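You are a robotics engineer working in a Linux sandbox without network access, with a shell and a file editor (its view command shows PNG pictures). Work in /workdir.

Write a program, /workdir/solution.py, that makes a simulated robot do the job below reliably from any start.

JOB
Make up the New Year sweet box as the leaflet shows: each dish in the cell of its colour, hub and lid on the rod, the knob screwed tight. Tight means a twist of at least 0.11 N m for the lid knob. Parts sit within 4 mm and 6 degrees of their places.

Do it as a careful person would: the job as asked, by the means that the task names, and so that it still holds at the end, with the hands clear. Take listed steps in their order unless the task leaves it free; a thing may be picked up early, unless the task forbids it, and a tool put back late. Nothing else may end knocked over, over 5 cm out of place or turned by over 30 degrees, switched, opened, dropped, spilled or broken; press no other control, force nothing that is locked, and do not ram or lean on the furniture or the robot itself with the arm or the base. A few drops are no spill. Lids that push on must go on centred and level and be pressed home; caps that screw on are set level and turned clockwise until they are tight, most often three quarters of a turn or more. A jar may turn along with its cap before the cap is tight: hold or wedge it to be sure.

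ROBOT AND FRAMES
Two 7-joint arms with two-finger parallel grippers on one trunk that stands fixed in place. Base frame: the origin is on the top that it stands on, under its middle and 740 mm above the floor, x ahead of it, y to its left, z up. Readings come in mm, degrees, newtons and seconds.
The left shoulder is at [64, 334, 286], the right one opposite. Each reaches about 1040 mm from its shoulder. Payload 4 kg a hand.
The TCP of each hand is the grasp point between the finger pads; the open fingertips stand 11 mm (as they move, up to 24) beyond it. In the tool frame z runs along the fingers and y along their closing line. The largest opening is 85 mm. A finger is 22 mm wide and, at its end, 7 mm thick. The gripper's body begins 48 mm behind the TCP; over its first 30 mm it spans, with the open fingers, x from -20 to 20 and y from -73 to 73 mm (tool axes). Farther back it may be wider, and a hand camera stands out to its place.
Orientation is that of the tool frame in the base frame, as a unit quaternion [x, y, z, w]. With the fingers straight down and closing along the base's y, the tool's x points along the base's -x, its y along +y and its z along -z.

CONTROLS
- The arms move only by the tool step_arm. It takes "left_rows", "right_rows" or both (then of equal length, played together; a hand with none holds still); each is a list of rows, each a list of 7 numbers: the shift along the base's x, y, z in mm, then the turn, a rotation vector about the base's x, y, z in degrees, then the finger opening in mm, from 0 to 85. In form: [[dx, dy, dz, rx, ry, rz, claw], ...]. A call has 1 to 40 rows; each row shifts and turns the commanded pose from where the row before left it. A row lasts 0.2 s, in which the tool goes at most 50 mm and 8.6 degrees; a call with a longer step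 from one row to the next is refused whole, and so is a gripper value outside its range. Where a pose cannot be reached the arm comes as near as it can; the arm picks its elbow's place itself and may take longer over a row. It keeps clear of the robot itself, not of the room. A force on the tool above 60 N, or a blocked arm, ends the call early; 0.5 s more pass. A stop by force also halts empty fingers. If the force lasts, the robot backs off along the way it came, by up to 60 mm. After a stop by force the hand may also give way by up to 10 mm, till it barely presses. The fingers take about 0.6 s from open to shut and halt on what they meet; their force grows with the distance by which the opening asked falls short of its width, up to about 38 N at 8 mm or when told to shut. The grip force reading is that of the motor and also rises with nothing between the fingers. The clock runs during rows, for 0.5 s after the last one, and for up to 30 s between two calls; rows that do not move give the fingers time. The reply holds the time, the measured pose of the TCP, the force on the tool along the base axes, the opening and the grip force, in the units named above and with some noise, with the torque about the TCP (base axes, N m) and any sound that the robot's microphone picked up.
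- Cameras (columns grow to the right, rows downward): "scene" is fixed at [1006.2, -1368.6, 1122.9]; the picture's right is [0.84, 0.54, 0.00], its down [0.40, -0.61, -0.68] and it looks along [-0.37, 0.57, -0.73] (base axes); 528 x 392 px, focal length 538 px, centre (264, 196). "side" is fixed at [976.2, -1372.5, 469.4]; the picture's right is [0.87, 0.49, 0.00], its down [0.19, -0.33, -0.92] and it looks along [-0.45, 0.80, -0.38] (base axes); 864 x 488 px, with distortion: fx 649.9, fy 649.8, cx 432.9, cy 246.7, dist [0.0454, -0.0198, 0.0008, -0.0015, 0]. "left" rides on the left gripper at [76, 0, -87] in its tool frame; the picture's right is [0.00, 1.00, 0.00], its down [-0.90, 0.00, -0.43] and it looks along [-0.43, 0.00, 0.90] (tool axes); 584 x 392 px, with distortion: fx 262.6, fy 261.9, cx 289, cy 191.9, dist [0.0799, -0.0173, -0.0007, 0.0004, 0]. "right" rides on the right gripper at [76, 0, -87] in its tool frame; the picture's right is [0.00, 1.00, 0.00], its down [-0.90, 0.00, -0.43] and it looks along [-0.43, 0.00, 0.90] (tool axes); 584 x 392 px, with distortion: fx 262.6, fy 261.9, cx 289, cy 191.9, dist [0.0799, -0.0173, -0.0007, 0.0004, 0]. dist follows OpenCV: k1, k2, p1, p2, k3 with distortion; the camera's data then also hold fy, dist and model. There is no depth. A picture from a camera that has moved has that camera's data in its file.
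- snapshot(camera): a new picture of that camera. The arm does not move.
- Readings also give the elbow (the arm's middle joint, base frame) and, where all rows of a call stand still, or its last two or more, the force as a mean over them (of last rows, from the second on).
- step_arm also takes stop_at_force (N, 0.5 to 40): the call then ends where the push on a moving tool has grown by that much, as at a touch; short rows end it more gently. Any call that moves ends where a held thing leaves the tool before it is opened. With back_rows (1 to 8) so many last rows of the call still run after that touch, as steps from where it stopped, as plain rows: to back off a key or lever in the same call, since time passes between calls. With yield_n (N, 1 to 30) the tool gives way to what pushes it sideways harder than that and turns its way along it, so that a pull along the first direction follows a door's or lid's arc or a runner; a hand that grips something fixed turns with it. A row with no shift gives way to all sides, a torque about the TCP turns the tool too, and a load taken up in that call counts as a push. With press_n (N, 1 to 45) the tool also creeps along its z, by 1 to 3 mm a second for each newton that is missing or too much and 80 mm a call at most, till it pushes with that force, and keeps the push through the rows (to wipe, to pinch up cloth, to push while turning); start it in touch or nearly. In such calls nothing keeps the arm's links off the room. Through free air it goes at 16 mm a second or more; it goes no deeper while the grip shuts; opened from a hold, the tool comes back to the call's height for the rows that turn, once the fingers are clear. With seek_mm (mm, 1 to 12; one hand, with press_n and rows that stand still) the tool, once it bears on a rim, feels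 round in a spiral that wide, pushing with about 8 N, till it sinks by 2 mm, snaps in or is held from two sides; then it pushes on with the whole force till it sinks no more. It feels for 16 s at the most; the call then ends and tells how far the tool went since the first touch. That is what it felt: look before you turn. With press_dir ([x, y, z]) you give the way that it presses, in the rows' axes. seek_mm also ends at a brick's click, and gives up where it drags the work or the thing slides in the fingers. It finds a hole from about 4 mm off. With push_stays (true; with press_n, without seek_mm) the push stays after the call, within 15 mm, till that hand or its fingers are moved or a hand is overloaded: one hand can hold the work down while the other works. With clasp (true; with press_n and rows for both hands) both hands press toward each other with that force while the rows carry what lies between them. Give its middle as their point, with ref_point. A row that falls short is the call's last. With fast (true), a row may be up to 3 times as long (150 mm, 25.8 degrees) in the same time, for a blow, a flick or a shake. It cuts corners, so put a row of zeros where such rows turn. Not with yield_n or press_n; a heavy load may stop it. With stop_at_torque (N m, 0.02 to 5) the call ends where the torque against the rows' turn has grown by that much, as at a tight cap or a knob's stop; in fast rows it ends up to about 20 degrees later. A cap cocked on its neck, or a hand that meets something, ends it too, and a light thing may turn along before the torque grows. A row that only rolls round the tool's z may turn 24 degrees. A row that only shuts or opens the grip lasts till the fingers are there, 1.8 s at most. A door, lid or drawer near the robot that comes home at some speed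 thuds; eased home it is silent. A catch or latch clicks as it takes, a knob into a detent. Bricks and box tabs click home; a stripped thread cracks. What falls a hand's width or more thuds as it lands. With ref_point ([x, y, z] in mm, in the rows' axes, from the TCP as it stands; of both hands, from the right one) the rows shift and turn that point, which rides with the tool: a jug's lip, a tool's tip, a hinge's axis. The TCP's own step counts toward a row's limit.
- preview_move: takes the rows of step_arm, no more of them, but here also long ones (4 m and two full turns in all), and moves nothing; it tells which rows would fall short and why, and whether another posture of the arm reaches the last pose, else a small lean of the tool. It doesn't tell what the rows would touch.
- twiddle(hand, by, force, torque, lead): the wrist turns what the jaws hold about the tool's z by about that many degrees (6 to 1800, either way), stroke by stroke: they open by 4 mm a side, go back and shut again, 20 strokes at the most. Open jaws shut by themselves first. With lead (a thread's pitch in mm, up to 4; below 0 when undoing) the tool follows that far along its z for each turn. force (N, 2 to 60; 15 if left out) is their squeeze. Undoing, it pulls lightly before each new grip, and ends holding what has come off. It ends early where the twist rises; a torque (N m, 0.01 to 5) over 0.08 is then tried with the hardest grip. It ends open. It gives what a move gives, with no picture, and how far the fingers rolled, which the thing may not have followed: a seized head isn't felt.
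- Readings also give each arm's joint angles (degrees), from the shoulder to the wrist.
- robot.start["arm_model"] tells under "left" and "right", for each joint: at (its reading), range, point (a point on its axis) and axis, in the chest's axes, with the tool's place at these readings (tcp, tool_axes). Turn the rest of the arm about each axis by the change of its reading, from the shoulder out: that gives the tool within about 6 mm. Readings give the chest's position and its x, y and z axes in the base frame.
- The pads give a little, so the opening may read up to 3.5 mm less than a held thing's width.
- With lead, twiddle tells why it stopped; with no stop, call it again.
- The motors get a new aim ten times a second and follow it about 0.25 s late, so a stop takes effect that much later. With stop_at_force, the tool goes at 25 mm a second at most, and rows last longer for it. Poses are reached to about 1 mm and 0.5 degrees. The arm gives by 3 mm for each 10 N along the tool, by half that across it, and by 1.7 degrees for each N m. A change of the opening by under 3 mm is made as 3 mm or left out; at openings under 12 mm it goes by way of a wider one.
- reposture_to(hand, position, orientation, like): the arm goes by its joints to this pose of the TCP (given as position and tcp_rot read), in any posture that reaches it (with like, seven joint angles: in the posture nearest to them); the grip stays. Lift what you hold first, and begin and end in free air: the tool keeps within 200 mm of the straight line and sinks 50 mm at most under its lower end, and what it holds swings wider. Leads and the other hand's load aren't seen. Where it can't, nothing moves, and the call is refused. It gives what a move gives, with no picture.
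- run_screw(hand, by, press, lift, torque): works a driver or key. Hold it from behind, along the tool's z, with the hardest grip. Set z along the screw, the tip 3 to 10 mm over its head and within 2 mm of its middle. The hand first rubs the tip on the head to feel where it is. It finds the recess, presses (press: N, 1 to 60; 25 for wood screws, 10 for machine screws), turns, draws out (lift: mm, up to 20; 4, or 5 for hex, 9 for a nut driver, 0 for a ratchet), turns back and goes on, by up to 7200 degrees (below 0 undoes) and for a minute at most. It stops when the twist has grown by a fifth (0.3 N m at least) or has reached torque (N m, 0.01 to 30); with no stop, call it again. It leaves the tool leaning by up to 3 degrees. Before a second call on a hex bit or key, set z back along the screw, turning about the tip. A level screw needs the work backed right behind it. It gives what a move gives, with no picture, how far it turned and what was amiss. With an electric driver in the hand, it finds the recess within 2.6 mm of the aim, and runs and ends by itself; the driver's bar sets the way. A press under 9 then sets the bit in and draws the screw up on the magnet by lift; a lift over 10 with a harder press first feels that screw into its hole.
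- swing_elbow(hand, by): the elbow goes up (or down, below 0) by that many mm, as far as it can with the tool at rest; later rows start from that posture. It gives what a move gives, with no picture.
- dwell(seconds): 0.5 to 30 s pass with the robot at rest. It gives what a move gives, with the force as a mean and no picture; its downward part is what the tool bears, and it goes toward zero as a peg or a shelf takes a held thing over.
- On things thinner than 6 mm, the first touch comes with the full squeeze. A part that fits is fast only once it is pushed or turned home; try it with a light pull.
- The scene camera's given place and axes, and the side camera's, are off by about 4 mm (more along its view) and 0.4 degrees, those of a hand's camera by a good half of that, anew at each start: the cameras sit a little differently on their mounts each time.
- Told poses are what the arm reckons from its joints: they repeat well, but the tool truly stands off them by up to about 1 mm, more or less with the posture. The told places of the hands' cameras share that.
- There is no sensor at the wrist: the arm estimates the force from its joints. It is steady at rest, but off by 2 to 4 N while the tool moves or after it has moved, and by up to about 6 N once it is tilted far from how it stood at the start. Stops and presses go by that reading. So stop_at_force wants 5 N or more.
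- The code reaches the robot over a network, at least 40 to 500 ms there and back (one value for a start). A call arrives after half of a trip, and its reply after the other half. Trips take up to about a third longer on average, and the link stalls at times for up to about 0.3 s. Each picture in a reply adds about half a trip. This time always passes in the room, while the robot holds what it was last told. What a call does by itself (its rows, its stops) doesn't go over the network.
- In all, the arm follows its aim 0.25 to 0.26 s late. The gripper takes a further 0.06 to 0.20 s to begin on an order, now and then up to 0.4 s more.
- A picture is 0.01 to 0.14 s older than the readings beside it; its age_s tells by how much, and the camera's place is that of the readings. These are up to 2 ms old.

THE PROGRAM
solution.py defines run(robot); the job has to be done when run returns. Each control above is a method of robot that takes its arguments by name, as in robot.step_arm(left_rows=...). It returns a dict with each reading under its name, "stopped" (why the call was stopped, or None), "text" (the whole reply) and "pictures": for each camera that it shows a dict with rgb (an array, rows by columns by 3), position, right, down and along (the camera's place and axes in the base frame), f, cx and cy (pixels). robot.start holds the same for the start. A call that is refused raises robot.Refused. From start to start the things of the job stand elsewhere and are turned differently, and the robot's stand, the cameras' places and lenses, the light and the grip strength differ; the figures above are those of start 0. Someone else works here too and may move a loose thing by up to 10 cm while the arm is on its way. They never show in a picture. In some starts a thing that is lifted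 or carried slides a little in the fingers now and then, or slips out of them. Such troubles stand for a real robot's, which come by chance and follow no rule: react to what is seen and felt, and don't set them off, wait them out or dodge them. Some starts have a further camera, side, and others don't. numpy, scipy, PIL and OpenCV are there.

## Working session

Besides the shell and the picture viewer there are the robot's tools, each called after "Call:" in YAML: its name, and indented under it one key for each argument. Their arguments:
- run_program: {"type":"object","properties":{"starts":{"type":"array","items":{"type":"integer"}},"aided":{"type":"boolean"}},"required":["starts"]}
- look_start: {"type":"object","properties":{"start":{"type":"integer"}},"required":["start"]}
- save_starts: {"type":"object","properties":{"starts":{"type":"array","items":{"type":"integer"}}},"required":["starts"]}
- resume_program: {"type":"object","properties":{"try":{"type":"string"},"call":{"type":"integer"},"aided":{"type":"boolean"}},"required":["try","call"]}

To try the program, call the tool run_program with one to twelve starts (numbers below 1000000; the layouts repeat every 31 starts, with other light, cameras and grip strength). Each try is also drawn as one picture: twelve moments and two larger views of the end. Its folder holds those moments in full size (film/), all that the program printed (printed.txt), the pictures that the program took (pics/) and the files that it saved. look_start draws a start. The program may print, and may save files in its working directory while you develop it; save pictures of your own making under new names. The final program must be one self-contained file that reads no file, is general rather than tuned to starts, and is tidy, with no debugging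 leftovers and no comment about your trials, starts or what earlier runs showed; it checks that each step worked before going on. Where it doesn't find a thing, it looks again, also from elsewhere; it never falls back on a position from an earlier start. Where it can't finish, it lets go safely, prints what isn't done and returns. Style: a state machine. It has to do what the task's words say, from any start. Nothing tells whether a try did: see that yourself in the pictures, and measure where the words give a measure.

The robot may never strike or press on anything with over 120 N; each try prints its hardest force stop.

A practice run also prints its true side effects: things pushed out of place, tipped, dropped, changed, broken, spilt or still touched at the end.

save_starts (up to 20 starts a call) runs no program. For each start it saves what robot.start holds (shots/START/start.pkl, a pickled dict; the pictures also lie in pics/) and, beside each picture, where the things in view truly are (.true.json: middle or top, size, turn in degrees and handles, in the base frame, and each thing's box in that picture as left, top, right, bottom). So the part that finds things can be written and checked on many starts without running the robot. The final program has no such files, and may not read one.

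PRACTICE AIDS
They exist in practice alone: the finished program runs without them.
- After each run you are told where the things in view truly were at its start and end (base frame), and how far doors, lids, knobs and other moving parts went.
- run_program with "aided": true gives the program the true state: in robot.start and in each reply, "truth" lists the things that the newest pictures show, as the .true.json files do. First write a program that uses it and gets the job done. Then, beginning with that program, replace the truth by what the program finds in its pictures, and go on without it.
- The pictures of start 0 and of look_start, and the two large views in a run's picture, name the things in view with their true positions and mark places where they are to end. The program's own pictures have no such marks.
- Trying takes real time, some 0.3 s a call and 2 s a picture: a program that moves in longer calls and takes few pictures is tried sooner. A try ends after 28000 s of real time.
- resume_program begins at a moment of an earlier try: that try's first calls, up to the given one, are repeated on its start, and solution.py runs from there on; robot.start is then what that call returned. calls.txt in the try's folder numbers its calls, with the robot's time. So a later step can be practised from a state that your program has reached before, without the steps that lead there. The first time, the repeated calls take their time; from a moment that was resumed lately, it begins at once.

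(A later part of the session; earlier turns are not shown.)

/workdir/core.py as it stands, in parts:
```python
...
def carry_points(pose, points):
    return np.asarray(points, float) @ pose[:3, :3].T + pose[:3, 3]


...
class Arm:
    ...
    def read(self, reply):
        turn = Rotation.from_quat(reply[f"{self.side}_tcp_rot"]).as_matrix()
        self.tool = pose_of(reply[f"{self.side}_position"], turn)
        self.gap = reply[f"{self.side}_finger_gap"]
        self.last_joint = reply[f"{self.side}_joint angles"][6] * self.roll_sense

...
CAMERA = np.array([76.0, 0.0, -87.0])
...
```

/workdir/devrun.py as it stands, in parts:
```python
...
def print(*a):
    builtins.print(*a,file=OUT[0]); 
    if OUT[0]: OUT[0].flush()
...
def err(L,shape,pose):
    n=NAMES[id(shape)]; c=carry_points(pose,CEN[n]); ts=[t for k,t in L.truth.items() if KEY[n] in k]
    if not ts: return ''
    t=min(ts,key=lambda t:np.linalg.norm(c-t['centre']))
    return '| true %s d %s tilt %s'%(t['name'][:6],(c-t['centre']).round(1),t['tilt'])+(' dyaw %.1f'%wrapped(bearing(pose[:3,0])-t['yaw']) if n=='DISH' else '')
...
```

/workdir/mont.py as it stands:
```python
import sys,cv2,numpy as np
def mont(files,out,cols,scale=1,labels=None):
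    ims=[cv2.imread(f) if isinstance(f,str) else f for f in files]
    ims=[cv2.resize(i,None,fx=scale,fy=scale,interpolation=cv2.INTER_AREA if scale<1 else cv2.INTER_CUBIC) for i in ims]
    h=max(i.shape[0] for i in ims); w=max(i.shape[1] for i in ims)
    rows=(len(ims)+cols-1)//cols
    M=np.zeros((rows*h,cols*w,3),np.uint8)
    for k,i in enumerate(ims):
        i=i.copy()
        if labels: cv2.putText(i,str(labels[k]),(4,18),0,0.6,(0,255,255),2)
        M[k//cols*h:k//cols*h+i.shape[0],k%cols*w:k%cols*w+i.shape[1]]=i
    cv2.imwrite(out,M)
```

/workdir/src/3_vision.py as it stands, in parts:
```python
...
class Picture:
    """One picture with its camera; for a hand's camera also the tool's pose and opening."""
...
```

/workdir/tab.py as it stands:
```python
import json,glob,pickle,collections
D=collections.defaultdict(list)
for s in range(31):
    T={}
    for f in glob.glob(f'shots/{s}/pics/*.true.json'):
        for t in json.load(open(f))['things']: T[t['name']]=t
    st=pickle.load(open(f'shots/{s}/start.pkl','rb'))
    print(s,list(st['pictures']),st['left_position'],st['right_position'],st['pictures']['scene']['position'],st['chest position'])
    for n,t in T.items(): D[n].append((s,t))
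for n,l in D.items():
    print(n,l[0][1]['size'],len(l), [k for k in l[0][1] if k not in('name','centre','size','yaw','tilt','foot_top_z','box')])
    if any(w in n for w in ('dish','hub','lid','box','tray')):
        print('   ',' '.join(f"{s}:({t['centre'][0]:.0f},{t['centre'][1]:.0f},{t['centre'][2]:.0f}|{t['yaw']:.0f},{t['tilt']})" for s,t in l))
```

```bash
cd /workdir; cat src/6_job.py
```

```text
# --------------------------------------------------------------------------------------------- job

def tint(hue, saturation):
    return saturation * heading(hue)[:2]


def leaflet_parts():
    """The parts in the order in which the leaflet puts them in. The dishes' cells are read off the tray."""
    dishes = (("kumquat", 26, 0.75), ("green raisin", 130, 0.55), ("melon seed", 0, 0.0), ("red date", 2, 0.78),
              ("haw candy", 330, 0.35), ("dried plum", 270, 0.6), ("lotus seed", 50, 0.7), ("peanut", 220, 0.7))
    return [Part("hub", HUB, tint(44, 0.72), upright(TRAY_FLOOR * UP), ROD_TOP),
            *(Part(f"{name} dish", DISH, tint(hue, saturation), None, TRAY_RIM + 1) for name, hue, saturation in dishes),
            Part("lid", LID, tint(0, 0.65), upright(TRAY_RIM * UP), ROD_TOP - LID.stem.bottom),
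            Part("knob", KNOB, tint(44, 0.72), upright((TRAY_RIM + LID.height + THREAD) * UP), ROD_TOP)]


THREAD, PITCH = 3.0, 1.0    # how far the knob runs down the rod, and how far in one turn
TWIST = 0.18                # N m
CELLS = [upright(CELL_RADIUS * heading(yaw) + TRAY_FLOOR * UP, yaw) for yaw in range(0, 360, 45)]
LOOSE = leeway((5, 5, 5), (7, 7, 6))
GOOD_MERIT = 0.45
TINT_LIMIT = 0.3


def tipped_knobs(pose, tilts):
    """Poses of the knob round the same middle, tipped to all sides by each of the tilts."""
    middle = carry_points(pose, 13 * UP)
    return [pose_of(middle, tilt * heading(way)) @ pose_of(-13 * UP) for tilt in tilts for way in range(0, 360, 30)]


@dataclass
class Sighting:
    shape: Shape
    match: Match
    tint: np.ndarray


class State(Enum):
    CHOOSE = auto()
    FIND_TRAY = auto()
    TAKE_OVER = auto()
    FIND_MAT = auto()
    STUDY_TRAY = auto()
    SEARCH = auto()
    LOCATE = auto()
    PICK = auto()
    STAGE = auto()
    PLACE = auto()
    CHECK = auto()
    REVIEW = auto()
    SCREW = auto()
    RECOVER = auto()
    GIVE_UP = auto()
    DONE = auto()


class Job:
    """The state machine. Each state is the method of its name, which returns the next state."""

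    def __init__(self, robot):
        self.robot = robot
        self.arm, self.idle = Arm(robot, "right"), Arm(robot, "left")
        self.room = Room((self.arm, self.idle))
        self.parts = self.room.parts = leaflet_parts()
        self.dishes = [part for part in self.parts if part.shape is DISH]
        self.overviews = self.take_overviews()
        self.part, self.hold, self.pictures, self.trouble = None, None, [], None
        self.idle_parked = self.tray_known = self.reviewed = self.tight = False
        self.setbacks = 0

    def run(self):
        state = State.CHOOSE
        while state is not State.DONE:
            try:
                state = getattr(self, state.name.lower())()
            except (Trouble, self.robot.Refused) as trouble:
                print(f"{state.name.lower()}{f', {self.part.name}' if self.part else ''}: {trouble}")
                self.trouble, self.setbacks = trouble, self.setbacks + 1
                state = State.RECOVER if self.setbacks < 30 else State.GIVE_UP

    def choose(self):
        if self.room.tray is None:
            return State.FIND_TRAY
        if not self.idle_parked:
            return State.TAKE_OVER
        if self.room.mat is None:
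            return State.FIND_MAT
        if not (self.tray_known and self.arm.calibrated):
            return State.STUDY_TRAY
        self.part = next((part for part in self.parts if not part.placed), None)
        if self.part is None:
            return State.DONE if self.tight else State.SCREW
        if self.part.shape is LID and not self.reviewed:
            return State.REVIEW
        return State.SEARCH if self.part.pose is None else State.LOCATE

    # Looking

    def view(self, target, away, slant=0, unlike=()):
        """A picture of the target from the best viewpoint that the arm can get to."""
        self.arm.claw = OPEN
        for tool in self.room.viewpoints(self.arm, target, away, slant, unlike)[:60:3]:
            route = self.arm.route(tool)
            if self.arm.can_follow(route):
                self.arm.follow(route)
                return self.arm.look()
        raise OutOfReach("there is no viewpoint in reach")

    def take_overviews(self):
        """Pictures of the whole table: from the fixed cameras, then from the raised hands."""
        fixed = [name for name in self.robot.start["pictures"] if name not in ("left", "right")]
        for name in fixed:
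            yield Picture(self.robot.start["pictures"][name])
        for arm in (self.arm, self.idle):
            arm.park()
        for name in fixed:
            yield Picture(self.robot.snapshot(camera=name)["pictures"][name])
        for arm in (self.arm, self.idle):
            for azimuth in (-35, 10, 55):
                spot = arm.shoulder + 330 * heading(np.sign(arm.shoulder[1]) * azimuth) + 130 * UP
                route = arm.route(arm.stance(spot, 0, 35))
                if arm.can_follow(route):
                    arm.follow(route)
                    yield arm.look()

    def spot_tray(self, picture, near):
        """The tray's match within 170 mm of a point, or None."""
        for guess, _ in PlanView(picture, near, 280, MAT_TOP + TRAY_FLOOR, 2.5).likenesses(TRAY, 0.25, 1):
            match = fit([picture], TRAY, [guess], leeway((8, 8, 3), (0.3, 0.3, 4)))
            if match.merit > 0.45:
                return match
        return None

    def find_tray(self):
        for picture in self.overviews:
            wheels = PlanView(picture, (300, 0), 1000, MAT_TOP + 10, 4).colour_wheels(3)
            matches = [match for match in (self.spot_tray(picture, wheel) for wheel in wheels) if match]
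            if matches:
                self.room.move_tray(max(matches, key=lambda match: match.merit).pose)
                centre = self.room.tray[:3, 3]
                if self.idle.polar(centre)[0] < self.arm.polar(centre)[0] - 120:
                    self.arm, self.idle = self.idle, self.arm
                return State.CHOOSE
        return State.GIVE_UP

    def take_over(self):
        self.idle.park(self.room.tray[:3, 3])
        self.arm.unwind()
        self.idle_parked = True
        return State.CHOOSE

    def find_mat(self):
        centre, pictures = self.room.tray[:3, 3], []
        while len(pictures) < 4:
            pictures.append(self.view(centre, 470, unlike=pictures[-1:]))
            if len(pictures) < 2:
                continue
            first, *more = [PlanView(picture, centre, 620, MAT_TOP, 5) for picture in pictures]
            for guess, _ in first.likenesses(MAT, 0.4, 1, more):
                mat = fit(pictures, MAT, [guess], leeway((8, 8, 1), (0.1, 0.1, 1)))
                if mat.merit > 0.35 and (abs(carry_points(inverse(mat.pose), centre)[:2]) < MAT_HALF).all():
                    self.room.mat = mat.pose
                    return State.CHOOSE
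        self.room.tray, self.idle_parked = None, False
        raise Trouble("the tray's mat is not in the pictures")

    def study_tray(self):
        """Measures the tray from all sides, which also calibrates the hand's camera, and reads its colours."""
        arm, room = self.arm, self.room
        pictures, poses = [], []
        for away, slant in ((340, 0), (270, 0), (270, 0), (270, 25)):
            picture = self.view(room.tray[:3, 3], away, slant, unlike=pictures[-2:])
            if not poses:
                match = self.spot_tray(picture, room.tray[:3, 3])
                if match is None:
                    raise Trouble("the tray is not where it was seen")
                room.move_tray(match.pose)
            filling = [(part.shape, part.pose) for part in self.parts if part.placed and part.shape is not DISH]
            pictures.append(picture)
            poses.append(fit([picture], TRAY, [room.tray], leeway((5, 5, 5), (1, 1, 2)), filling).pose)
        mount, tray, spread = calibrate(pictures, poses)
        if spread > 0.8:
            raise Trouble("the views of the tray disagree")
        arm.mount, arm.calibrated = mount, True
        for picture in pictures:
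            picture.set_mount(mount)
        room.move_tray(tray)
        self.read_cells(pictures)
        self.tray_known = True
        return State.CHOOSE

    def read_cells(self, pictures):
        """Gives each dish the cell of its colour. Where dishes are in already, it finds the tray's turn instead."""
        def colours(pose, paint):
            return np.vstack([picture.colours(carry_points(pose, paint), [(TRAY, self.room.tray)]) for picture in pictures])

        def tints(samples):
            white = max((np.median(sample, axis=0) for sample in samples), key=min)
            return white / white.mean(), np.array([tint_of(sample, white) for sample in samples])

        wanted = np.array([dish.tint for dish in self.dishes])
        if not any(dish.placed for dish in self.dishes):
            self.arm.white, seen = tints([colours(self.room.tray @ cell, CELL_PAINT) for cell in CELLS])
            _, cells = linear_sum_assignment(((wanted[:, None] - seen) ** 2).sum(2))
            for dish, cell in zip(self.dishes, cells):
                dish.seat, dish.tint = CELLS[cell], seen[cell]
            return
        readings = []
        for yaw in range(0, 360, 45):
            tray = self.room.tray @ upright((0, 0, 0), yaw)
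            white, seen = tints([colours(tray @ dish.seat, DISH.paint if dish.placed else CELL_PAINT) for dish in self.dishes])
            readings.append((np.linalg.norm(seen - wanted), white, tray))
        _, self.arm.white, tray = min(readings, key=lambda reading: reading[0])
        self.room.move_tray(tray)

    def follow_tray(self, picture):
        """Measures the tray anew from where the hand is now; under the lid, it goes by the lid."""
        room, lid = self.room, self.parts[-2]
        level = upright((*room.tray[:2, 3], MAT_TOP), bearing(room.tray[:3, 0]))
        shape, offset = (LID, lid.seat) if lid.placed else (TRAY, np.eye(4))
        cover = [(part.shape, part.pose) for part in self.parts if part.shape is not shape and (part.placed or part is self.part)]
        match = fit([picture], shape, [level @ offset], leeway((1.5, 1.5, 0.5), (0.1, 0.1, 1)), cover, tries=6)
        if match.merit < 0.35:
            match = fit([picture], shape, [level @ offset], leeway((8, 8, 0.5), (0.1, 0.1, 6)), cover, tries=40)
        if match.merit > 0.35:
            room.move_tray(match.pose @ inverse(offset))
        elif match.count > 60:
            self.tray_known = False
            raise Trouble("the tray is not where it was")

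    def sightings(self, picture, part, centre, half):
        """All that the picture shows of the part's shape round a point, the parts in the box aside."""
        shape, room = part.shape, self.room
        guesses = []
        for level in (MAT_TOP / 2, 25, 45, 65) if part.fell else (MAT_TOP / 2,):
            view = PlanView(picture, centre, half, level + shape.plan[0, 2], 2.5)
            guesses += [guess for guess, _ in view.likenesses(shape, 0.45, 12 if shape is DISH else 4)
                        if room.overhang(guess[:3, 3]) < 230 and (level > 20) == (apart(guess, room.tray) < TRAY.radius)]
        if part.pose is not None:
            guesses.append(part.pose)
        found = []
        for guess in guesses:
            match = fit([picture], shape, [guess, *tipped_knobs(guess, (50,))] if shape is KNOB else [guess], LOOSE, tries=8)
            colours = picture.colours(carry_points(match.pose, shape.paint), [(shape, match.pose)])
            taken = any(other.placed and other.shape is shape and distance(other.pose, match.pose) < 12 for other in self.parts)
            if match.merit > GOOD_MERIT and len(colours) > 10 and not taken:
                found.append(Sighting(shape, match, tint_of(colours, self.arm.white)))
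        return found

    def identify(self, sightings):
        """Shares the sightings out among the loose parts by shape and colour."""
        loose = [part for part in self.parts if not part.placed]
        kept = []
        for sighting in sorted(sightings, key=lambda sighting: (sighting.shape is KNOB, -sighting.match.merit)):
            fits_a_part = any(part.shape is sighting.shape and unlikeness(part.tint, sighting.tint) < TINT_LIMIT for part in loose)
            if fits_a_part and all(apart(sighting.match.pose, other.match.pose) > 38 for other in kept):
                kept.append(sighting)
        costs = np.full((len(loose), len(kept) + len(loose)), 1.0)
        for row, part in enumerate(loose):
            for column, sighting in enumerate(kept):
                miss = unlikeness(part.tint, sighting.tint) if part.shape is sighting.shape else 1.0
                costs[row, column] = 0.8 * (miss / TINT_LIMIT) ** 2 + 0.5 * max(0.0, 0.8 - sighting.match.merit)
        return {loose[row]: kept[column] for row, column in zip(*linear_sum_assignment(costs)) if column < len(kept)}

    def search(self):
        """Looks over the mat and round it till every loose part is seen, and from other sides for the one that is due."""
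        room, sightings, pictures = self.room, [], []
        missing = [part for part in self.parts if not part.placed and part.pose is None]
        kinds = {part.shape: part for part in reversed(missing)}.values()
        rounds = ([(x, y) for x in (-300, 0, 300) for y in (-110, 110)],
                  [(x, y) for x in (-440, -150, 150, 440) for y in (-190, 0, 190)])
        for spots in rounds:
            targets = [carry_points(room.mat, (x, y, 0)) for x, y in spots]
            while targets and any(part.pose is None for part in missing):
                targets.sort(key=lambda target: -np.linalg.norm(target - self.arm.tool[:3, 3]))
                target = targets.pop()
                try:
                    picture = self.view(target, 400, unlike=pictures[-1:] if spots is rounds[1] else ())
                except OutOfReach:
                    continue
                pictures.append(picture)
                for part in kinds:
                    sightings += self.sightings(picture, part, target, 330)
                named = self.identify(sightings)
                for part in missing:
                    part.pose = named[part].match.pose if part in named else None
            if self.part.pose is not None:
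                return State.LOCATE
        raise OutOfReach("it is nowhere to be seen")

    def locate(self):
        """Takes a close look at the part that is due; someone may have moved it."""
        part = self.part
        for _ in range(3):
            centre = carry_points(part.pose, part.shape.deck * UP)
            self.pictures = [self.view(centre, 190 + part.shape.radius)]
            sighting = self.identify(self.sightings(self.pictures[0], part, centre, 130 + part.shape.radius)).get(part)
            if sighting is None:
                break
            moved, part.pose = apart(part.pose, sighting.match.pose), sighting.match.pose
            if moved < 40:
                if part.shape is KNOB:
                    self.study_knob()
                return State.PICK
        part.pose = None
        raise Trouble("it is not where it was last seen")

    def study_knob(self):
        """The knob looks round however it lies, so its axis is taken from several slanting views."""
        knob = self.part
        centre = carry_points(knob.pose, 13 * UP)
        for _ in range(2):
            self.pictures.append(self.view(centre, 180, 35, unlike=self.pictures))
        guesses = [knob.pose, upright(centre - 13 * UP), *tipped_knobs(knob.pose, (25, 50, 75, 100))]
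        knob.pose = fit(self.pictures, KNOB, guesses, leeway((4, 4, 5), (10, 10, 1)), tries=20).pose

    # Handling

    def pick(self):
        arm, part = self.arm, self.part
        for grasp in self.room.grasps(arm, part)[:30]:
            route = arm.route(hover_over(grasp))
            if arm.can_follow(route + arm.arc(route[-1], grasp, 25)):
                break
        else:
            raise OutOfReach("there is no grasp in reach")
        arm.follow(route)
        picture = arm.look()
        if fit([picture], part.shape, [part.pose], leeway((1.5, 1.5, 1.5), (2, 2, 2))).merit < 0.35:
            raise Trouble("it has moved")
        pose = self.resting_pose([*self.pictures, picture])
        grasp, part.pose = pose @ inverse(part.pose) @ grasp, pose
        self.take_hold(grasp)
        arm.shut_on(2 * part.shape.stem.radius)
        self.hold = inverse(arm.tool) @ part.pose
        self.hold[1, 3] -= carry_points(self.hold, part.shape.stem.top * UP)[1]
        return State.STAGE if part.shape is KNOB and tilt_of(pose) > 6 else State.PLACE

    def resting_pose(self, pictures):
        """The pose of the part that is due; it is taken to stand level unless the pictures clearly show otherwise."""
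        part = self.part
        others = self.room.bodies_near(part.pose, but=part)
        free = fit(pictures, part.shape, [part.pose], leeway((2, 2, 2), (4, 4, 3)), others)
        middle = part.shape.deck * UP
        righted = with_axis(free.pose, UP)
        righted = shifted(righted, carry_points(free.pose, middle) - carry_points(righted, middle))
        level = fit(pictures, part.shape, [righted], leeway((2, 2, 2), (0.1, 0.1, 3)), others)
        return level.pose if tilt_of(free.pose) < 7 and level.merit > free.merit - 0.05 else free.pose

    def take_hold(self, grasp):
        """Comes down from above the grasp with the fingers just wide enough."""
        self.arm.claw = grasp_opening(self.part.shape)
        self.arm.settle_at(hover_over(grasp, 22), within=0.7)
        if self.arm.feel_to(grasp, 4) > 3:
            raise Trouble("the fingers met something on the way down")
        self.arm.wait(2)

    def carry_over(self, set_downs):
        """Carries the held part to above the first of the set-downs that the arm can get to; tells whether there is one."""
        arm, floor = self.arm, self.room.carry_floor(self.part.shape, self.hold)
        for _, tool in set_downs[:8]:
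            above = shifted(tool, (floor(tool) - tool[2, 3]) * UP)
            route = arm.route(above, floor)
            if arm.can_follow(route + arm.arc(above, tool, 25)):
                arm.follow(route)
                return True
        return False

    def held_pose(self, picture):
        """Where a picture shows the held part, which may have slid in the fingers. The knob's tilt does not show."""
        shape, expected = self.part.shape, picture.tool @ self.hold
        others = self.room.bodies_near(expected, but=self.part)
        if shape is KNOB:
            steady, loose, swings = leeway((1, 1, 1.5), (0.1,) * 3), leeway((4, 0.7, 4), (0.1,) * 3, picture.tool), (0,)
        else:
            steady = leeway((1, 1, 1.5), (0.8, 0.8, 2), expected)
            loose, swings = leeway((4, 0.7, 4), (3, 5, 8), picture.tool), (0, -10, 10, -20, 20)
        match = fit([picture], shape, [expected], steady, others)
        pinch = carry_points(expected, shape.stem.top * UP)
        guesses = [nudged(expected, np.r_[-slide * UP, swing * picture.tool[:3, 1]], pinch)
                   for slide in (0, 3, 6) for swing in swings]
        slid = fit([picture], shape, guesses, loose, others, tries=60)
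        return slid.pose if slid.merit > match.merit + 0.1 else match.pose

    def measure_hold(self):
        """Takes a picture in free air and measures in it how the part sits in the fingers."""
        picture = self.arm.look()
        self.part.pose = self.held_pose(picture)
        self.hold = inverse(picture.tool) @ self.part.pose
        return picture

    def target_for(self, pose, place):
        """The pose that a part is to take at a place: a round one keeps its turn."""
        if self.part.shape.symmetry:
            return place
        return pose_of(place[:3, 3], with_axis(pose, place[:3, 2])[:3, :3])

    def place(self):
        arm, room, part = self.arm, self.room, self.part
        seatings = [seating for seating in room.seatings(arm, part, self.hold) if seating[0] < 2 * STAGING_COST]
        if not self.carry_over(sorted(seatings, key=self.turning_cost)):
            return State.STAGE
        depth = part.entry + 3 - part.seat[2, 3]
        for attempt in range(3):
            self.follow_tray(self.measure_hold())
            target = self.target_for(part.pose, room.tray @ part.seat)
            if not room.set_downs(arm, part, self.hold, target, (0,)):
                break
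            arm.settle_at(shifted(target, depth * UP) @ inverse(self.hold), self.hold[:3, 3])
            bottom = arm.aim[2, 3] - depth - 1
            if arm.feel_to(shifted(arm.aim, (bottom - arm.aim[2, 3]) * UP)) > 3.5 and attempt:
                arm.seek()
                arm.feel_to(shifted(arm.aim, min(0.0, bottom - arm.aim[2, 3]) * UP))
            pose = self.held_pose(arm.look())
            if pose[2, 3] < target[2, 3] + 3 and apart(pose, target) < 4:
                self.let_go()
                return State.CHECK
            arm.rise(target[2, 3] + depth + 12 - pose[2, 3], 6)
        self.reviewed = False
        raise Trouble("it does not go in")

    def turning_cost(self, set_down):
        cost, tool = set_down
        return cost + abs(self.arm.roll(tool) - self.arm.roll(self.arm.aim)) / 300

    def let_go(self):
        arm = self.arm
        if arm.claw < arm.gap - 3 or arm.load:
            arm.open_to(arm.gap + 13)
        arm.glide(hover_over(arm.aim, 30), 8)
        arm.claw = OPEN
        arm.rise(35, 8)

    def stage(self):
        """Sets the held part down on a bare place of the mat, to take it anew from there."""
        arm, room, part = self.arm, self.room, self.part
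        spots = room.free_spots(arm, part)
        while spots:
            spot, *spots = spots
            spots = [other for other in spots if apart(other, spot) > 45]
            if not self.carry_over(sorted(room.set_downs(arm, part, self.hold, spot, range(0, 360, 20)), key=self.turning_cost)):
                continue
            self.measure_hold()
            target = pose_of(spot[:3, 3], with_axis(part.pose, UP)[:3, :3])
            arm.glide(shifted(target, (CARRY_LOW - MAT_TOP) * UP) @ inverse(self.hold))
            left = arm.feel_to(shifted(target, 8 * UP) @ inverse(self.hold), 5)
            if not left and arm.feel_to(shifted(target, -UP) @ inverse(self.hold)) < 5:
                part.pose, part.fell = target, False
                self.let_go()
                return State.CHOOSE
        return State.GIVE_UP

    def sits_well(self, pictures, part, sunk=0.0):
        """Whether the pictures show the part in its seat. If not, its pose is set to what they do show."""
        seat = shifted(self.room.tray @ part.seat, -sunk * UP)
        others = [(shape, pose) for shape, pose in self.room.bodies_near(seat, but=part)]
        match = fit(pictures, part.shape, [seat], leeway((2, 2, 2), (2, 2, 3 if part.shape.symmetry else 0.1)), others)
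        turned = np.linalg.norm(turn_between(seat, match.pose))
        if match.merit > 0.35 and distance(match.pose, seat) < 3 and turned < 4.5:
            return True
        part.pose = match.pose
        return False

    def check(self):
        part = self.part
        picture = self.arm.look()
        if part.shape is not LID:
            self.follow_tray(picture)
        if not self.sits_well([picture], part):
            picture = self.view(carry_points(self.room.tray, part.seat[:3, 3]), 230, 20, unlike=[picture])
            if not self.sits_well([picture], part):
                part.fell = True
                raise Trouble("it does not sit in its place")
        part.placed, part.pose = True, self.room.tray @ part.seat
        print(f"{part.name} is in place")
        return State.CHOOSE

    def review(self):
        """Before the lid goes on, all that is in the tray is checked once more."""
        picture = self.view(self.room.tray[:3, 3], 290)
        self.follow_tray(picture)
        for part in self.parts:
            if part.placed and not self.sits_well([picture], part):
                self.part, part.placed = part, False
                return State.CHECK
        self.reviewed = True
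        return State.CHOOSE

    def screw(self):
        """Turns the knob from straight above till the twist is reached twice running."""
        arm, room = self.arm, self.room
        knob = self.part = self.parts[-1]
        grasp = arm.stance(knob.pose[:3, 3] + (KNOB.stem.keep_above + 1 + fingertip(30)) * UP, 0)
        arm.claw = OPEN
        arm.follow(arm.route(hover_over(grasp, 35)))
        self.follow_tray(arm.look())
        self.take_hold(shifted(grasp, np.r_[room.tray[:2, 3] - grasp[:2, 3], 0]))
        rolled, stops = 0.0, 0
        while stops < 2 and rolled < 360 * (THREAD / PITCH + 3):
            reply = self.robot.twiddle(hand=arm.side, by=720, force=20, torque=TWIST, lead=PITCH)
            arm.read(reply)
            arm.aim, arm.claw = arm.tool, arm.gap
            rolled += max(abs(reply["fingers rolled"]), 90)
            stops = stops + 1 if "twist" in (reply["stopped"] or "") else 0
        self.let_go()
        pictures = [arm.look()]
        pictures.append(self.view(knob.pose[:3, 3], 190, 40))
        self.follow_tray(pictures[0])
        if not self.sits_well(pictures, knob, THREAD):
            knob.placed, knob.fell = False, True
            raise Trouble("it has not run down the rod")
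        if stops < 2:
            raise Trouble("it did not come tight")
        self.tight = True
        self.clear_hand()
        print("the box is made up and its knob is tight")
        return State.CHOOSE

    def clear_hand(self):
        arm = self.arm
        radius, azimuth = arm.polar(arm.aim[:3, 3])
        spot = arm.shoulder + np.clip(radius, 320, 520) * heading(azimuth)
        arm.follow(arm.route(arm.stance(spot, np.clip(arm.roll(arm.aim), -120, 120))))

    # Setbacks

    def recover(self):
        arm, part = self.arm, self.part
        if part is not None:
            part.setbacks += 1
            if part.setbacks > 8:
                return State.GIVE_UP
        if arm.load:
            return State.STAGE
        if isinstance(self.trouble, Dropped):
            part.pose, part.fell = upright((*(arm.tool @ self.hold)[:2, 3], MAT_TOP)), True
        if arm.tool[2, 3] < FREE_HEIGHT - 10:
            self.let_go()
        if isinstance(self.trouble, OutOfReach) and self.room.tray is not None and self.idle.polar(self.room.tray[:3, 3])[0] < 650:
            self.clear_hand()
            self.arm, self.idle, self.idle_parked = self.idle, self.arm, False
        return State.CHOOSE

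    def give_up(self):
        """Sets down by touch what is held, lifts the hand away and tells what is left to do."""
        arm = self.arm
        try:
            if arm.load:
                arm.feel_to(shifted(arm.aim, -(arm.aim @ self.hold)[2, 3] * UP))
                self.let_go()
            self.clear_hand()
        except (Trouble, self.robot.Refused) as trouble:
            print(f"the hand could not be lifted clear: {trouble}")
        undone = [f"the {part.name} is not in place" for part in self.parts if not part.placed]
        print("not done: " + "; ".join(undone + ["the knob is not screwed tight"] * (not self.tight)))
        return State.DONE


def run(robot):
    Job(robot).run()
```

```bash
cd /workdir; cat devrun.py ds.py replay.py build.sh ed.py; ls; ls runs; ls runs/014_start26; du -sh runs
```

```text
"""dev wrapper: logs calls, fits and truth"""
import sys,pickle,time,copy
sys.path.insert(0,'/workdir')
import numpy as np
import core
from core import *
import builtins
OUT=[None]
def print(*a):
    builtins.print(*a,file=OUT[0]); 
    if OUT[0]: OUT[0].flush()
def both(*a):
    print('>>',*a)
    if OUT[0] and not str(a[0]).endswith('is in place'): builtins.print(*a)
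core.print=both
NAMES={id(getattr(core,n)):n for n in ('DISH','HUB','LID','KNOB','TRAY','MAT')}
def pp(p): return '(%.1f %.1f %.1f) yaw %.1f tilt %.1f'%(*p[:3,3],bearing(p[:3,0]),tilt_of(p))
class Log:
    def __init__(s,robot,verbose=True):
        s.r=robot; s.start=robot.start; s.Refused=robot.Refused; s.log=[]; s.n=0; s.truth={}; s.v=verbose; s.t=0; s.npic=0
    def __getattr__(s,name):
        f=getattr(s.r,name)
        def call(**kw):
            try: r=f(**kw)
            except s.Refused as e:
                s.log.append((name,kw,('refused',str(e)))); print('   REFUSED',name,e); raise
            s.n+=1; s.log.append((name,kw,r))
            for t in r.get('truth') or []: s.truth[t['name']]=t
            s.t=r.get('t',s.t)
            if name=='snapshot':
                for p in r['pictures'].values(): p['n']=s.n
                s.npic+=1
            elif name=='preview_move':
                if 'short' in r['text']: print('   #%d preview'%s.n,r['text'][:170])
            else:
                h='left' if 'left_rows' in kw or kw.get('hand')=='left' else 'right'
                extra=[l for l in r['text'].split('\n') if not l.startswith(('t:','left_','right_','chest','right joints','left joints','truth'))]
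                if s.v or extra: print('   #%d %.0fs %s[%d] %s %s gap %s F %s q %s %s'%(s.n,s.t,name[:4],len(kw.get(h+'_rows',[])),h[0],r[h+'_position'],r[h+'_finger_gap'],r[h+'_contact_force'],np.round(r[h+'_joint angles']).astype(int).tolist(),[e[:200] for e in extra] or ''))
            return r
        return call
FITS=[]; PICS={}
def patch(L,hook=None):
    if not hasattr(core,'_fit'): core._fit=core.fit; core._init=Picture.__init__
    def init(self,shot,*a,**k): core._init(self,shot,*a,**k); self.n=shot.get('n',0)
    Picture.__init__=init
    def fit(pictures,shape,guesses,freedom,others=(),tries=12):
        m=core._fit(pictures,shape,guesses,freedom,others,tries); who=sys._getframe(1).f_code.co_name
        for p in pictures: PICS[p.n]=dict(tool=p.tool,gap=p.gap,mount=inverse(p.told)@p.pose)
        FITS.append(dict(who=who,caller=sys._getframe(2).f_code.co_name,pics=[p.n for p in pictures],shape=NAMES[id(shape)],guesses=list(guesses),freedom=freedom,
                         others=[(NAMES[id(a)],b) for a,b in others],pose=m.pose,merit=m.merit,count=m.count,truth=dict(L.truth),
                         part=L.job.part.name if L.job.part else None,tray=L.job.room.tray,
                         bodies=[(NAMES[id(a)],b) for a,b in L.job.room.bodies(but=L.job.part)]))
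        if who!='sightings':
            print('      fit %s %s %s %s q %.2f n %d m %.2f moved %.1f/%.1f %s'%(who,NAMES[id(shape)],[p.n for p in pictures],pp(m.pose),m.quality,m.count,m.merit,distance(m.pose,guesses[0]),np.linalg.norm(turn_between(m.pose,guesses[0])),err(L,shape,m.pose)))
        return m
    core.fit=fit
CEN={'DISH':(-.8,0,23.5),'HUB':(0,0,24.5),'LID':(0,0,20),'KNOB':(0,0,11),'TRAY':(0,0,42),'MAT':(0,0,-4)}
KEY={'DISH':'dish','HUB':'hub','LID':'box lid','KNOB':'knob','TRAY':'round sweet','MAT':'box board'}
def err(L,shape,pose):
    n=NAMES[id(shape)]; c=carry_points(pose,CEN[n]); ts=[t for k,t in L.truth.items() if KEY[n] in k]
    if not ts: return ''
    t=min(ts,key=lambda t:np.linalg.norm(c-t['centre']))
    return '| true %s d %s tilt %s'%(t['name'][:6],(c-t['centre']).round(1),t['tilt'])+(' dyaw %.1f'%wrapped(bearing(pose[:3,0])-t['yaw']) if n=='DISH' else '')
def make(L):
    job=Job(L); L.job=job
    for st in State:
        n=st.name.lower()
        if hasattr(job,n) and n!='choose':
            def w(f=getattr(job,n),n=n):
                print('== %s %s (call %d, %.0fs, real %.0f)'%(n,job.part.name if job.part else '',L.n,L.t,time.time()-T0)); return f()
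            setattr(job,n,w)
    ident=job.identify
    def identify(s):
        r=ident(s)
        print('      sightings',len(s),'; '.join('%s %s m %.2f dt %.2f %s'%(p.name[:6],pp(x.match.pose),x.match.merit,unlikeness(p.tint,x.tint),err(L,p.shape,x.match.pose)[2:]) for p,x in r.items()).replace('; ','\n                  '))
        rest=[x for x in s if all(apart(x.match.pose,y.match.pose)>15 for y in r.values())]
        if rest: print('        unused',[(NAMES[id(x.shape)],x.match.pose[:3,3].round().tolist(),round(x.match.merit,2),[round(float(v),2) for v in x.tint]) for x in rest][:8])
        return r
    job.identify=identify
    rc=job.read_cells
    def read_cells(p):
        rc(p); print('      mount',job.arm.mount[:3,3].round(2),turn_between(np.eye(4),job.arm.mount).round(2),'white',job.arm.white.round(2),'tray',pp(job.room.tray))
        print('      cells',[(d.name[:4],round(bearing(d.seat[:3,0]) + bearing(job.room.tray[:3,0]))%360,round(bearing(d.tint))%360,round(float(np.linalg.norm(d.tint)),2)) for d in job.dishes])
    job.read_cells=read_cells
    return job
T0=time.time()
def run(robot,tweak=None):
    global T0; T0=time.time(); FITS.clear(); OUT[0]=open('verbose.txt','w')
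    L=Log(robot); patch(L); job=make(L)
    if tweak: tweak(job,L)
    try: job.run()
    finally:
        both('END calls %d pics %d sim %.0f real %.0f setbacks %d tight %s'%(L.n,L.npic,L.t,time.time()-T0,job.setbacks,job.tight))
        pickle.dump((FITS,PICS),open('fits.pkl','wb'))
        if not getattr(robot,'fake',False):
            pickle.dump((robot.start,L.log),open('log.pkl','wb')); open('core_used.py','w').write(open('/workdir/core.py').read())
"""datasets of logged fits"""
import pickle,sys,glob,os
sys.path.insert(0,'/workdir')
import numpy as np, core
from core import *
from mont import mont
SH=dict(DISH=DISH,HUB=HUB,LID=LID,KNOB=KNOB,TRAY=TRAY,MAT=MAT)
CEN={'DISH':(-.8,0,23.5),'HUB':(0,0,24.5),'LID':(0,0,20),'KNOB':(0,0,11),'TRAY':(0,0,42),'MAT':(0,0,-4)}
KEY={'DISH':'dish','HUB':'hub','LID':'box lid','KNOB':'knob','TRAY':'round sweet','MAT':'box board'}
class Run:
    def __init__(s,name):
        s.name=name; d='/workdir/runs/'+name
        s.start,s.log=pickle.load(open(d+'/log.pkl','rb')); s.fits,s.pics=pickle.load(open(d+'/fits.pkl','rb'))
        s.shots={}; s.calls={}; n=0
        for name,kw,r in s.log:
            if isinstance(r,tuple): continue
            n+=1; s.calls[n]=(name,kw,r)
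            if name=='snapshot': s.shots[n]=list(r['pictures'].values())[0]
    def pic(s,n):
        p=s.pics[n]; P=Picture(s.shots[n],p['tool'],p['gap'],p['mount']); P.n=n; return P
    def truth(s,n): return s.calls[n][2].get('truth') or []
def err(truth,name,pose):
    c=carry_points(pose,CEN[name]); ts=[t for t in (truth.values() if isinstance(truth,dict) else truth) if KEY[name] in t['name']]
    if not ts: return None,None
    t=min(ts,key=lambda t:np.linalg.norm(c-t['centre']))
    return c-t['centre'],t
def pp(p): return '(%.1f %.1f %.1f) yaw %.1f tilt %.1f'%(*p[:3,3],bearing(p[:3,0]),tilt_of(p))
def draw(P,items,scale=2,crop=None,others=(),gamma=.75,centre=None):
    im=cv2.resize(P.rgb.clip(0,255).astype(np.uint8)[...,::-1],None,fx=scale,fy=scale,interpolation=cv2.INTER_CUBIC)
    im=(255*(im/255.)**gamma).astype(np.uint8)
    allp=[]
    for k,(shape,pose) in enumerate(items):
        e=P.edges_of(shape,pose,others)
        if not len(e): continue
        px=(P.pixels(carry_points(pose,e[:,:3]))+.5)*scale-.5
        if k==0: allp=px
        for p in px: cv2.circle(im,(int(p[0]*16),int(p[1]*16)),20,[(0,255,0),(255,255,0),(255,0,255)][k%3],-1,cv2.LINE_AA,4)
    if centre is not None: allp=(P.pixels(np.array([centre]))+.5)*scale
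    if crop and len(allp):
        c=((allp.min(0)+allp.max(0))/2).astype(int)
        im=cv2.getRectSubPix(im,(crop,crop),(float(c[0]),float(c[1])))
    return im
"""replay a logged run with the current core (until it deviates)"""
import sys,os,pickle
sys.path.insert(0,'/workdir')
import numpy as np
class Diverged(BaseException): pass
class Fake:
    fake=True
    class Refused(Exception): pass
        s.start,s.log=pickle.load(open(path,'rb')); s.i=0
    def __getattr__(s,name):
        def call(**kw):
            if s.i>=len(s.log): raise Diverged('end')
            n,k,r=s.log[s.i]; s.i+=1
            if n!=name: raise Diverged('%d: %s vs %s'%(s.i,n,name))
            if isinstance(r,tuple): raise s.Refused(r[1])
            return r
        return call
if __name__=='__main__':
    import devrun
    os.chdir(sys.argv[1]); 
    try: devrun.run(Fake('log.pkl'))
    except Diverged as e: print('diverged',e)
#!/bin/sh
cd /workdir; cat src/*.py > core.py
def rep(f,a,b,n=1):
    p='/workdir/src/'+[x for x in __import__('os').listdir('/workdir/src') if x.startswith(str(f))][0]
    s=open(p).read(); assert s.count(a)>=1,('missing',a[:60]); assert n==0 or s.count(a)==n,('count',s.count(a),a[:60]); open(p,'w').write(s.replace(a,b))
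__pycache__
build.sh
cam6.npy
core.py
dev.py
devrun.py
drift.py
ds.py
e1.py
ed.py
g1.py
g2.py
g3.py
g4.py
geo.py
mont.py
ov.py
pics
pk.py
replay.py
runs
shots
solution.py
src
start0
t1.py
t2.py
t3.py
t4.py
t5.py
t6.py
tab.py
teval.py
tints.py
tplot.py
v
002_start1
004_start1
005_start1
006_start1
007_start1
008_start1
009_start1
010_start1
011_start19
012_start1
013_start2
013_start4
013_start5
013_start8
014_start10
014_start13
014_start19
014_start22
014_start26
014_start29
014_start3
014_start4
014_start6
014_start8
calls.txt
film
film.png
fits.pkl
pics
printed.txt
solution.py
verbose.txt
733M	runs
```

```bash
cd /workdir; ls -la runs/014_*/log.pkl runs/013_*/log.pkl; ls runs/014_start26/pics | head -12; ls runs/014_start26/pics | wc -l; head -20 runs/014_start26/calls.txt | cut -c1-150; cat runs/014_start26/pics/$(ls runs/014_start26/pics | grep json | sed -n 6p) | head -40 | tr -d ' \n'; df -h . | tail -1; tail -5 runs/014_start26/printed.txt
```

```text
-rw-r--r-- 1 agent agent 66592772 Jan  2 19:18 runs/013_start2/log.pkl
-rw-r--r-- 1 agent agent 33508826 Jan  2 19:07 runs/013_start4/log.pkl
-rw-r--r-- 1 agent agent 68826235 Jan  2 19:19 runs/013_start5/log.pkl
-rw-r--r-- 1 agent agent 48339959 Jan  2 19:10 runs/013_start8/log.pkl
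000_left.json
000_left.png
000_right.json
000_right.png
000_scene.json
000_scene.png
000_side.json
000_side.png
006_right.json
006_right.png
009_right.json
009_right.png
248
1 3.6 s step_arm
2 4.8 s step_arm
3 4.9 s preview_move
4 9.0 s step_arm
5 9.1 s snapshot
6 9.2 s preview_move
7 13.8 s step_arm
8 13.8 s snapshot
9 14.7 s preview_move
10 17.3 s step_arm
11 17.4 s snapshot
12 17.9 s preview_move
13 22.5 s step_arm
14 22.6 s snapshot
15 22.9 s preview_move
16 30.0 s step_arm
17 30.1 s snapshot
18 30.4 s preview_move
19 35.6 s step_arm
20 35.7 s snapshot
{"position":[566.0,-602.4,477.8],"right":[-0.0589,-0.9982,-0.0027],"down":[-0.9713,0.0567,0.2309],"along":[-0.2304,0.0163,-0.9729],"f":262.6,"cx":289.0,"cy":191.9,"fy":261.9,"dist":[0.0799,-0.0173,-0.0007,0.0004,0],"model":"radial","age_s":0.03}/dev/vda        252G  2.3G   79G   3% /
check, green raisin dish: it does not sit in its place
check, green raisin dish: it does not sit in its place
check, kumquat dish: it does not sit in its place
the box is made up and its knob is tight
END calls 484 pics 120 sim 843 real 1171 setbacks 6 tight Truels: cannot access 'runs/014_*/log.pkl': No such file or directory
```

```bash
cd /workdir; cat > /tmp/p.py <<'E'
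s=open('/workdir/ds.py').read()
a=s.index('class Run:'); b=s.index('def err(')
s=s[:a]+'''import json
def load_shot(d,n):
    f=glob.glob('%s/pics/%03d_*.json'%(d,n+1)); f=[x for x in f if 'true' not in x]
    assert len(f)==1,(d,n,f)
    sh=json.load(open(f[0])); sh['rgb']=cv2.imread(f[0][:-4]+'png')[...,::-1]; return sh
class Run:
    def __init__(s,name):
        s.name=name; s.d=d='/workdir/runs/'+name
        s.fits,s.pics=pickle.load(open(d+'/fits.pkl','rb'))
    def pic(s,n):
        p=s.pics[n]; P=Picture(load_shot(s.d,n),p['tool'],p['gap'],p['mount']); P.n=n
        if p['tool'] is not None: assert np.linalg.norm(carry_points(p['tool'],CAMERA)-P.told[:3,3])<3,(s.name,n)
        return P
'''+s[b:]
open('/workdir/ds.py','w').write(s)
s=open('/workdir/devrun.py').read()
s=s.replace("pickle.dump((robot.start,L.log),open('log.pkl','wb'))","pickle.dump((robot.start,strip(L.log)),open('log.pkl','wb'))")
s=s.replace("T0=time.time()\ndef run","""def strip(log):
    out=[]
    for name,kw,r in log:
        if isinstance(r,dict):
            r=dict(r); r['pictures']={k:{a:b for a,b in p.items() if a!='rgb'} for k,p in (r.get('pictures') or {}).items()}
        out.append((name,kw,r))
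    return out
T0=time.time()
def run""")
open('/workdir/devrun.py','w').write(s)
s=open('/workdir/replay.py').read()
s=s.replace("            return r\n","""            if name=='snapshot':
                from ds import load_shot
                for p in r['pictures'].values(): p['rgb']=load_shot('.',p['n'])['rgb']
            return r
""")
open('/workdir/replay.py','w').write(s)
E
python3 /tmp/p.py; python3 - <<'E'
from ds import *
import glob
for d in sorted(glob.glob('runs/014_*')):
    R=Run(d[5:]); ok=0
    for n in R.pics:
        if n: R.pic(n); ok+=1
    print(d,ok,len(R.fits))
E
```

```text
Traceback (most recent call last):
  File "<stdin>", line 6, in <module>
  File "/workdir/ds.py", line 20, in pic
    p=s.pics[n]; P=Picture(load_shot(s.d,n),p['tool'],p['gap'],p['mount']); P.n=n
                           ~~~~~~~~~^^^^^^^
  File "/workdir/ds.py", line 13, in load_shot
    assert len(f)==1,(d,n,f)
           ^^^^^^^^^
AssertionError: ('/workdir/runs/014_start10', 5, [])
```

```bash
cd /workdir; for d in runs/014_*; do echo $d $(ls $d/pics | grep png | sed -n 4,9p) / $(grep snapshot $d/calls.txt | head -4 | cut -d' ' -f1) $(ls $d/pics | grep -c png) $(grep -c snapshot $d/calls.txt); done
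```

```text
runs/014_start10 000_side.png 007_right.png 011_right.png 014_right.png 018_right.png 022_right.png / 5 8 11 14 81 77
runs/014_start13 000_side.png 006_right.png 010_right.png 013_right.png 017_right.png 022_right.png / 5 8 11 14 87 83
runs/014_start19 000_side.png 007_right.png 011_right.png 014_right.png 018_right.png 023_right.png / 5 8 11 14 96 92
runs/014_start22 000_side.png 007_right.png 011_right.png 014_right.png 018_right.png 022_right.png / 5 8 11 14 78 74
runs/014_start26 000_side.png 006_right.png 009_right.png 013_right.png 017_right.png 021_right.png / 5 8 11 14 124 120
runs/014_start29 000_side.png 006_right.png 009_right.png 013_right.png 017_right.png 020_right.png / 5 8 11 14 86 82
runs/014_start3 000_side.png 006_right.png 011_right.png 014_right.png 018_right.png 023_right.png / 5 8 11 14 76 72
runs/014_start4 000_side.png 006_right.png 010_right.png 014_right.png 018_right.png 022_right.png / 5 8 11 14 76 72
runs/014_start6 000_side.png 006_right.png 010_right.png 013_right.png 017_right.png 021_right.png / 5 8 11 14 84 80
runs/014_start8 000_side.png 006_right.png 010_right.png 014_right.png 018_right.png 023_right.png / 5 8 11 14 81 77
```

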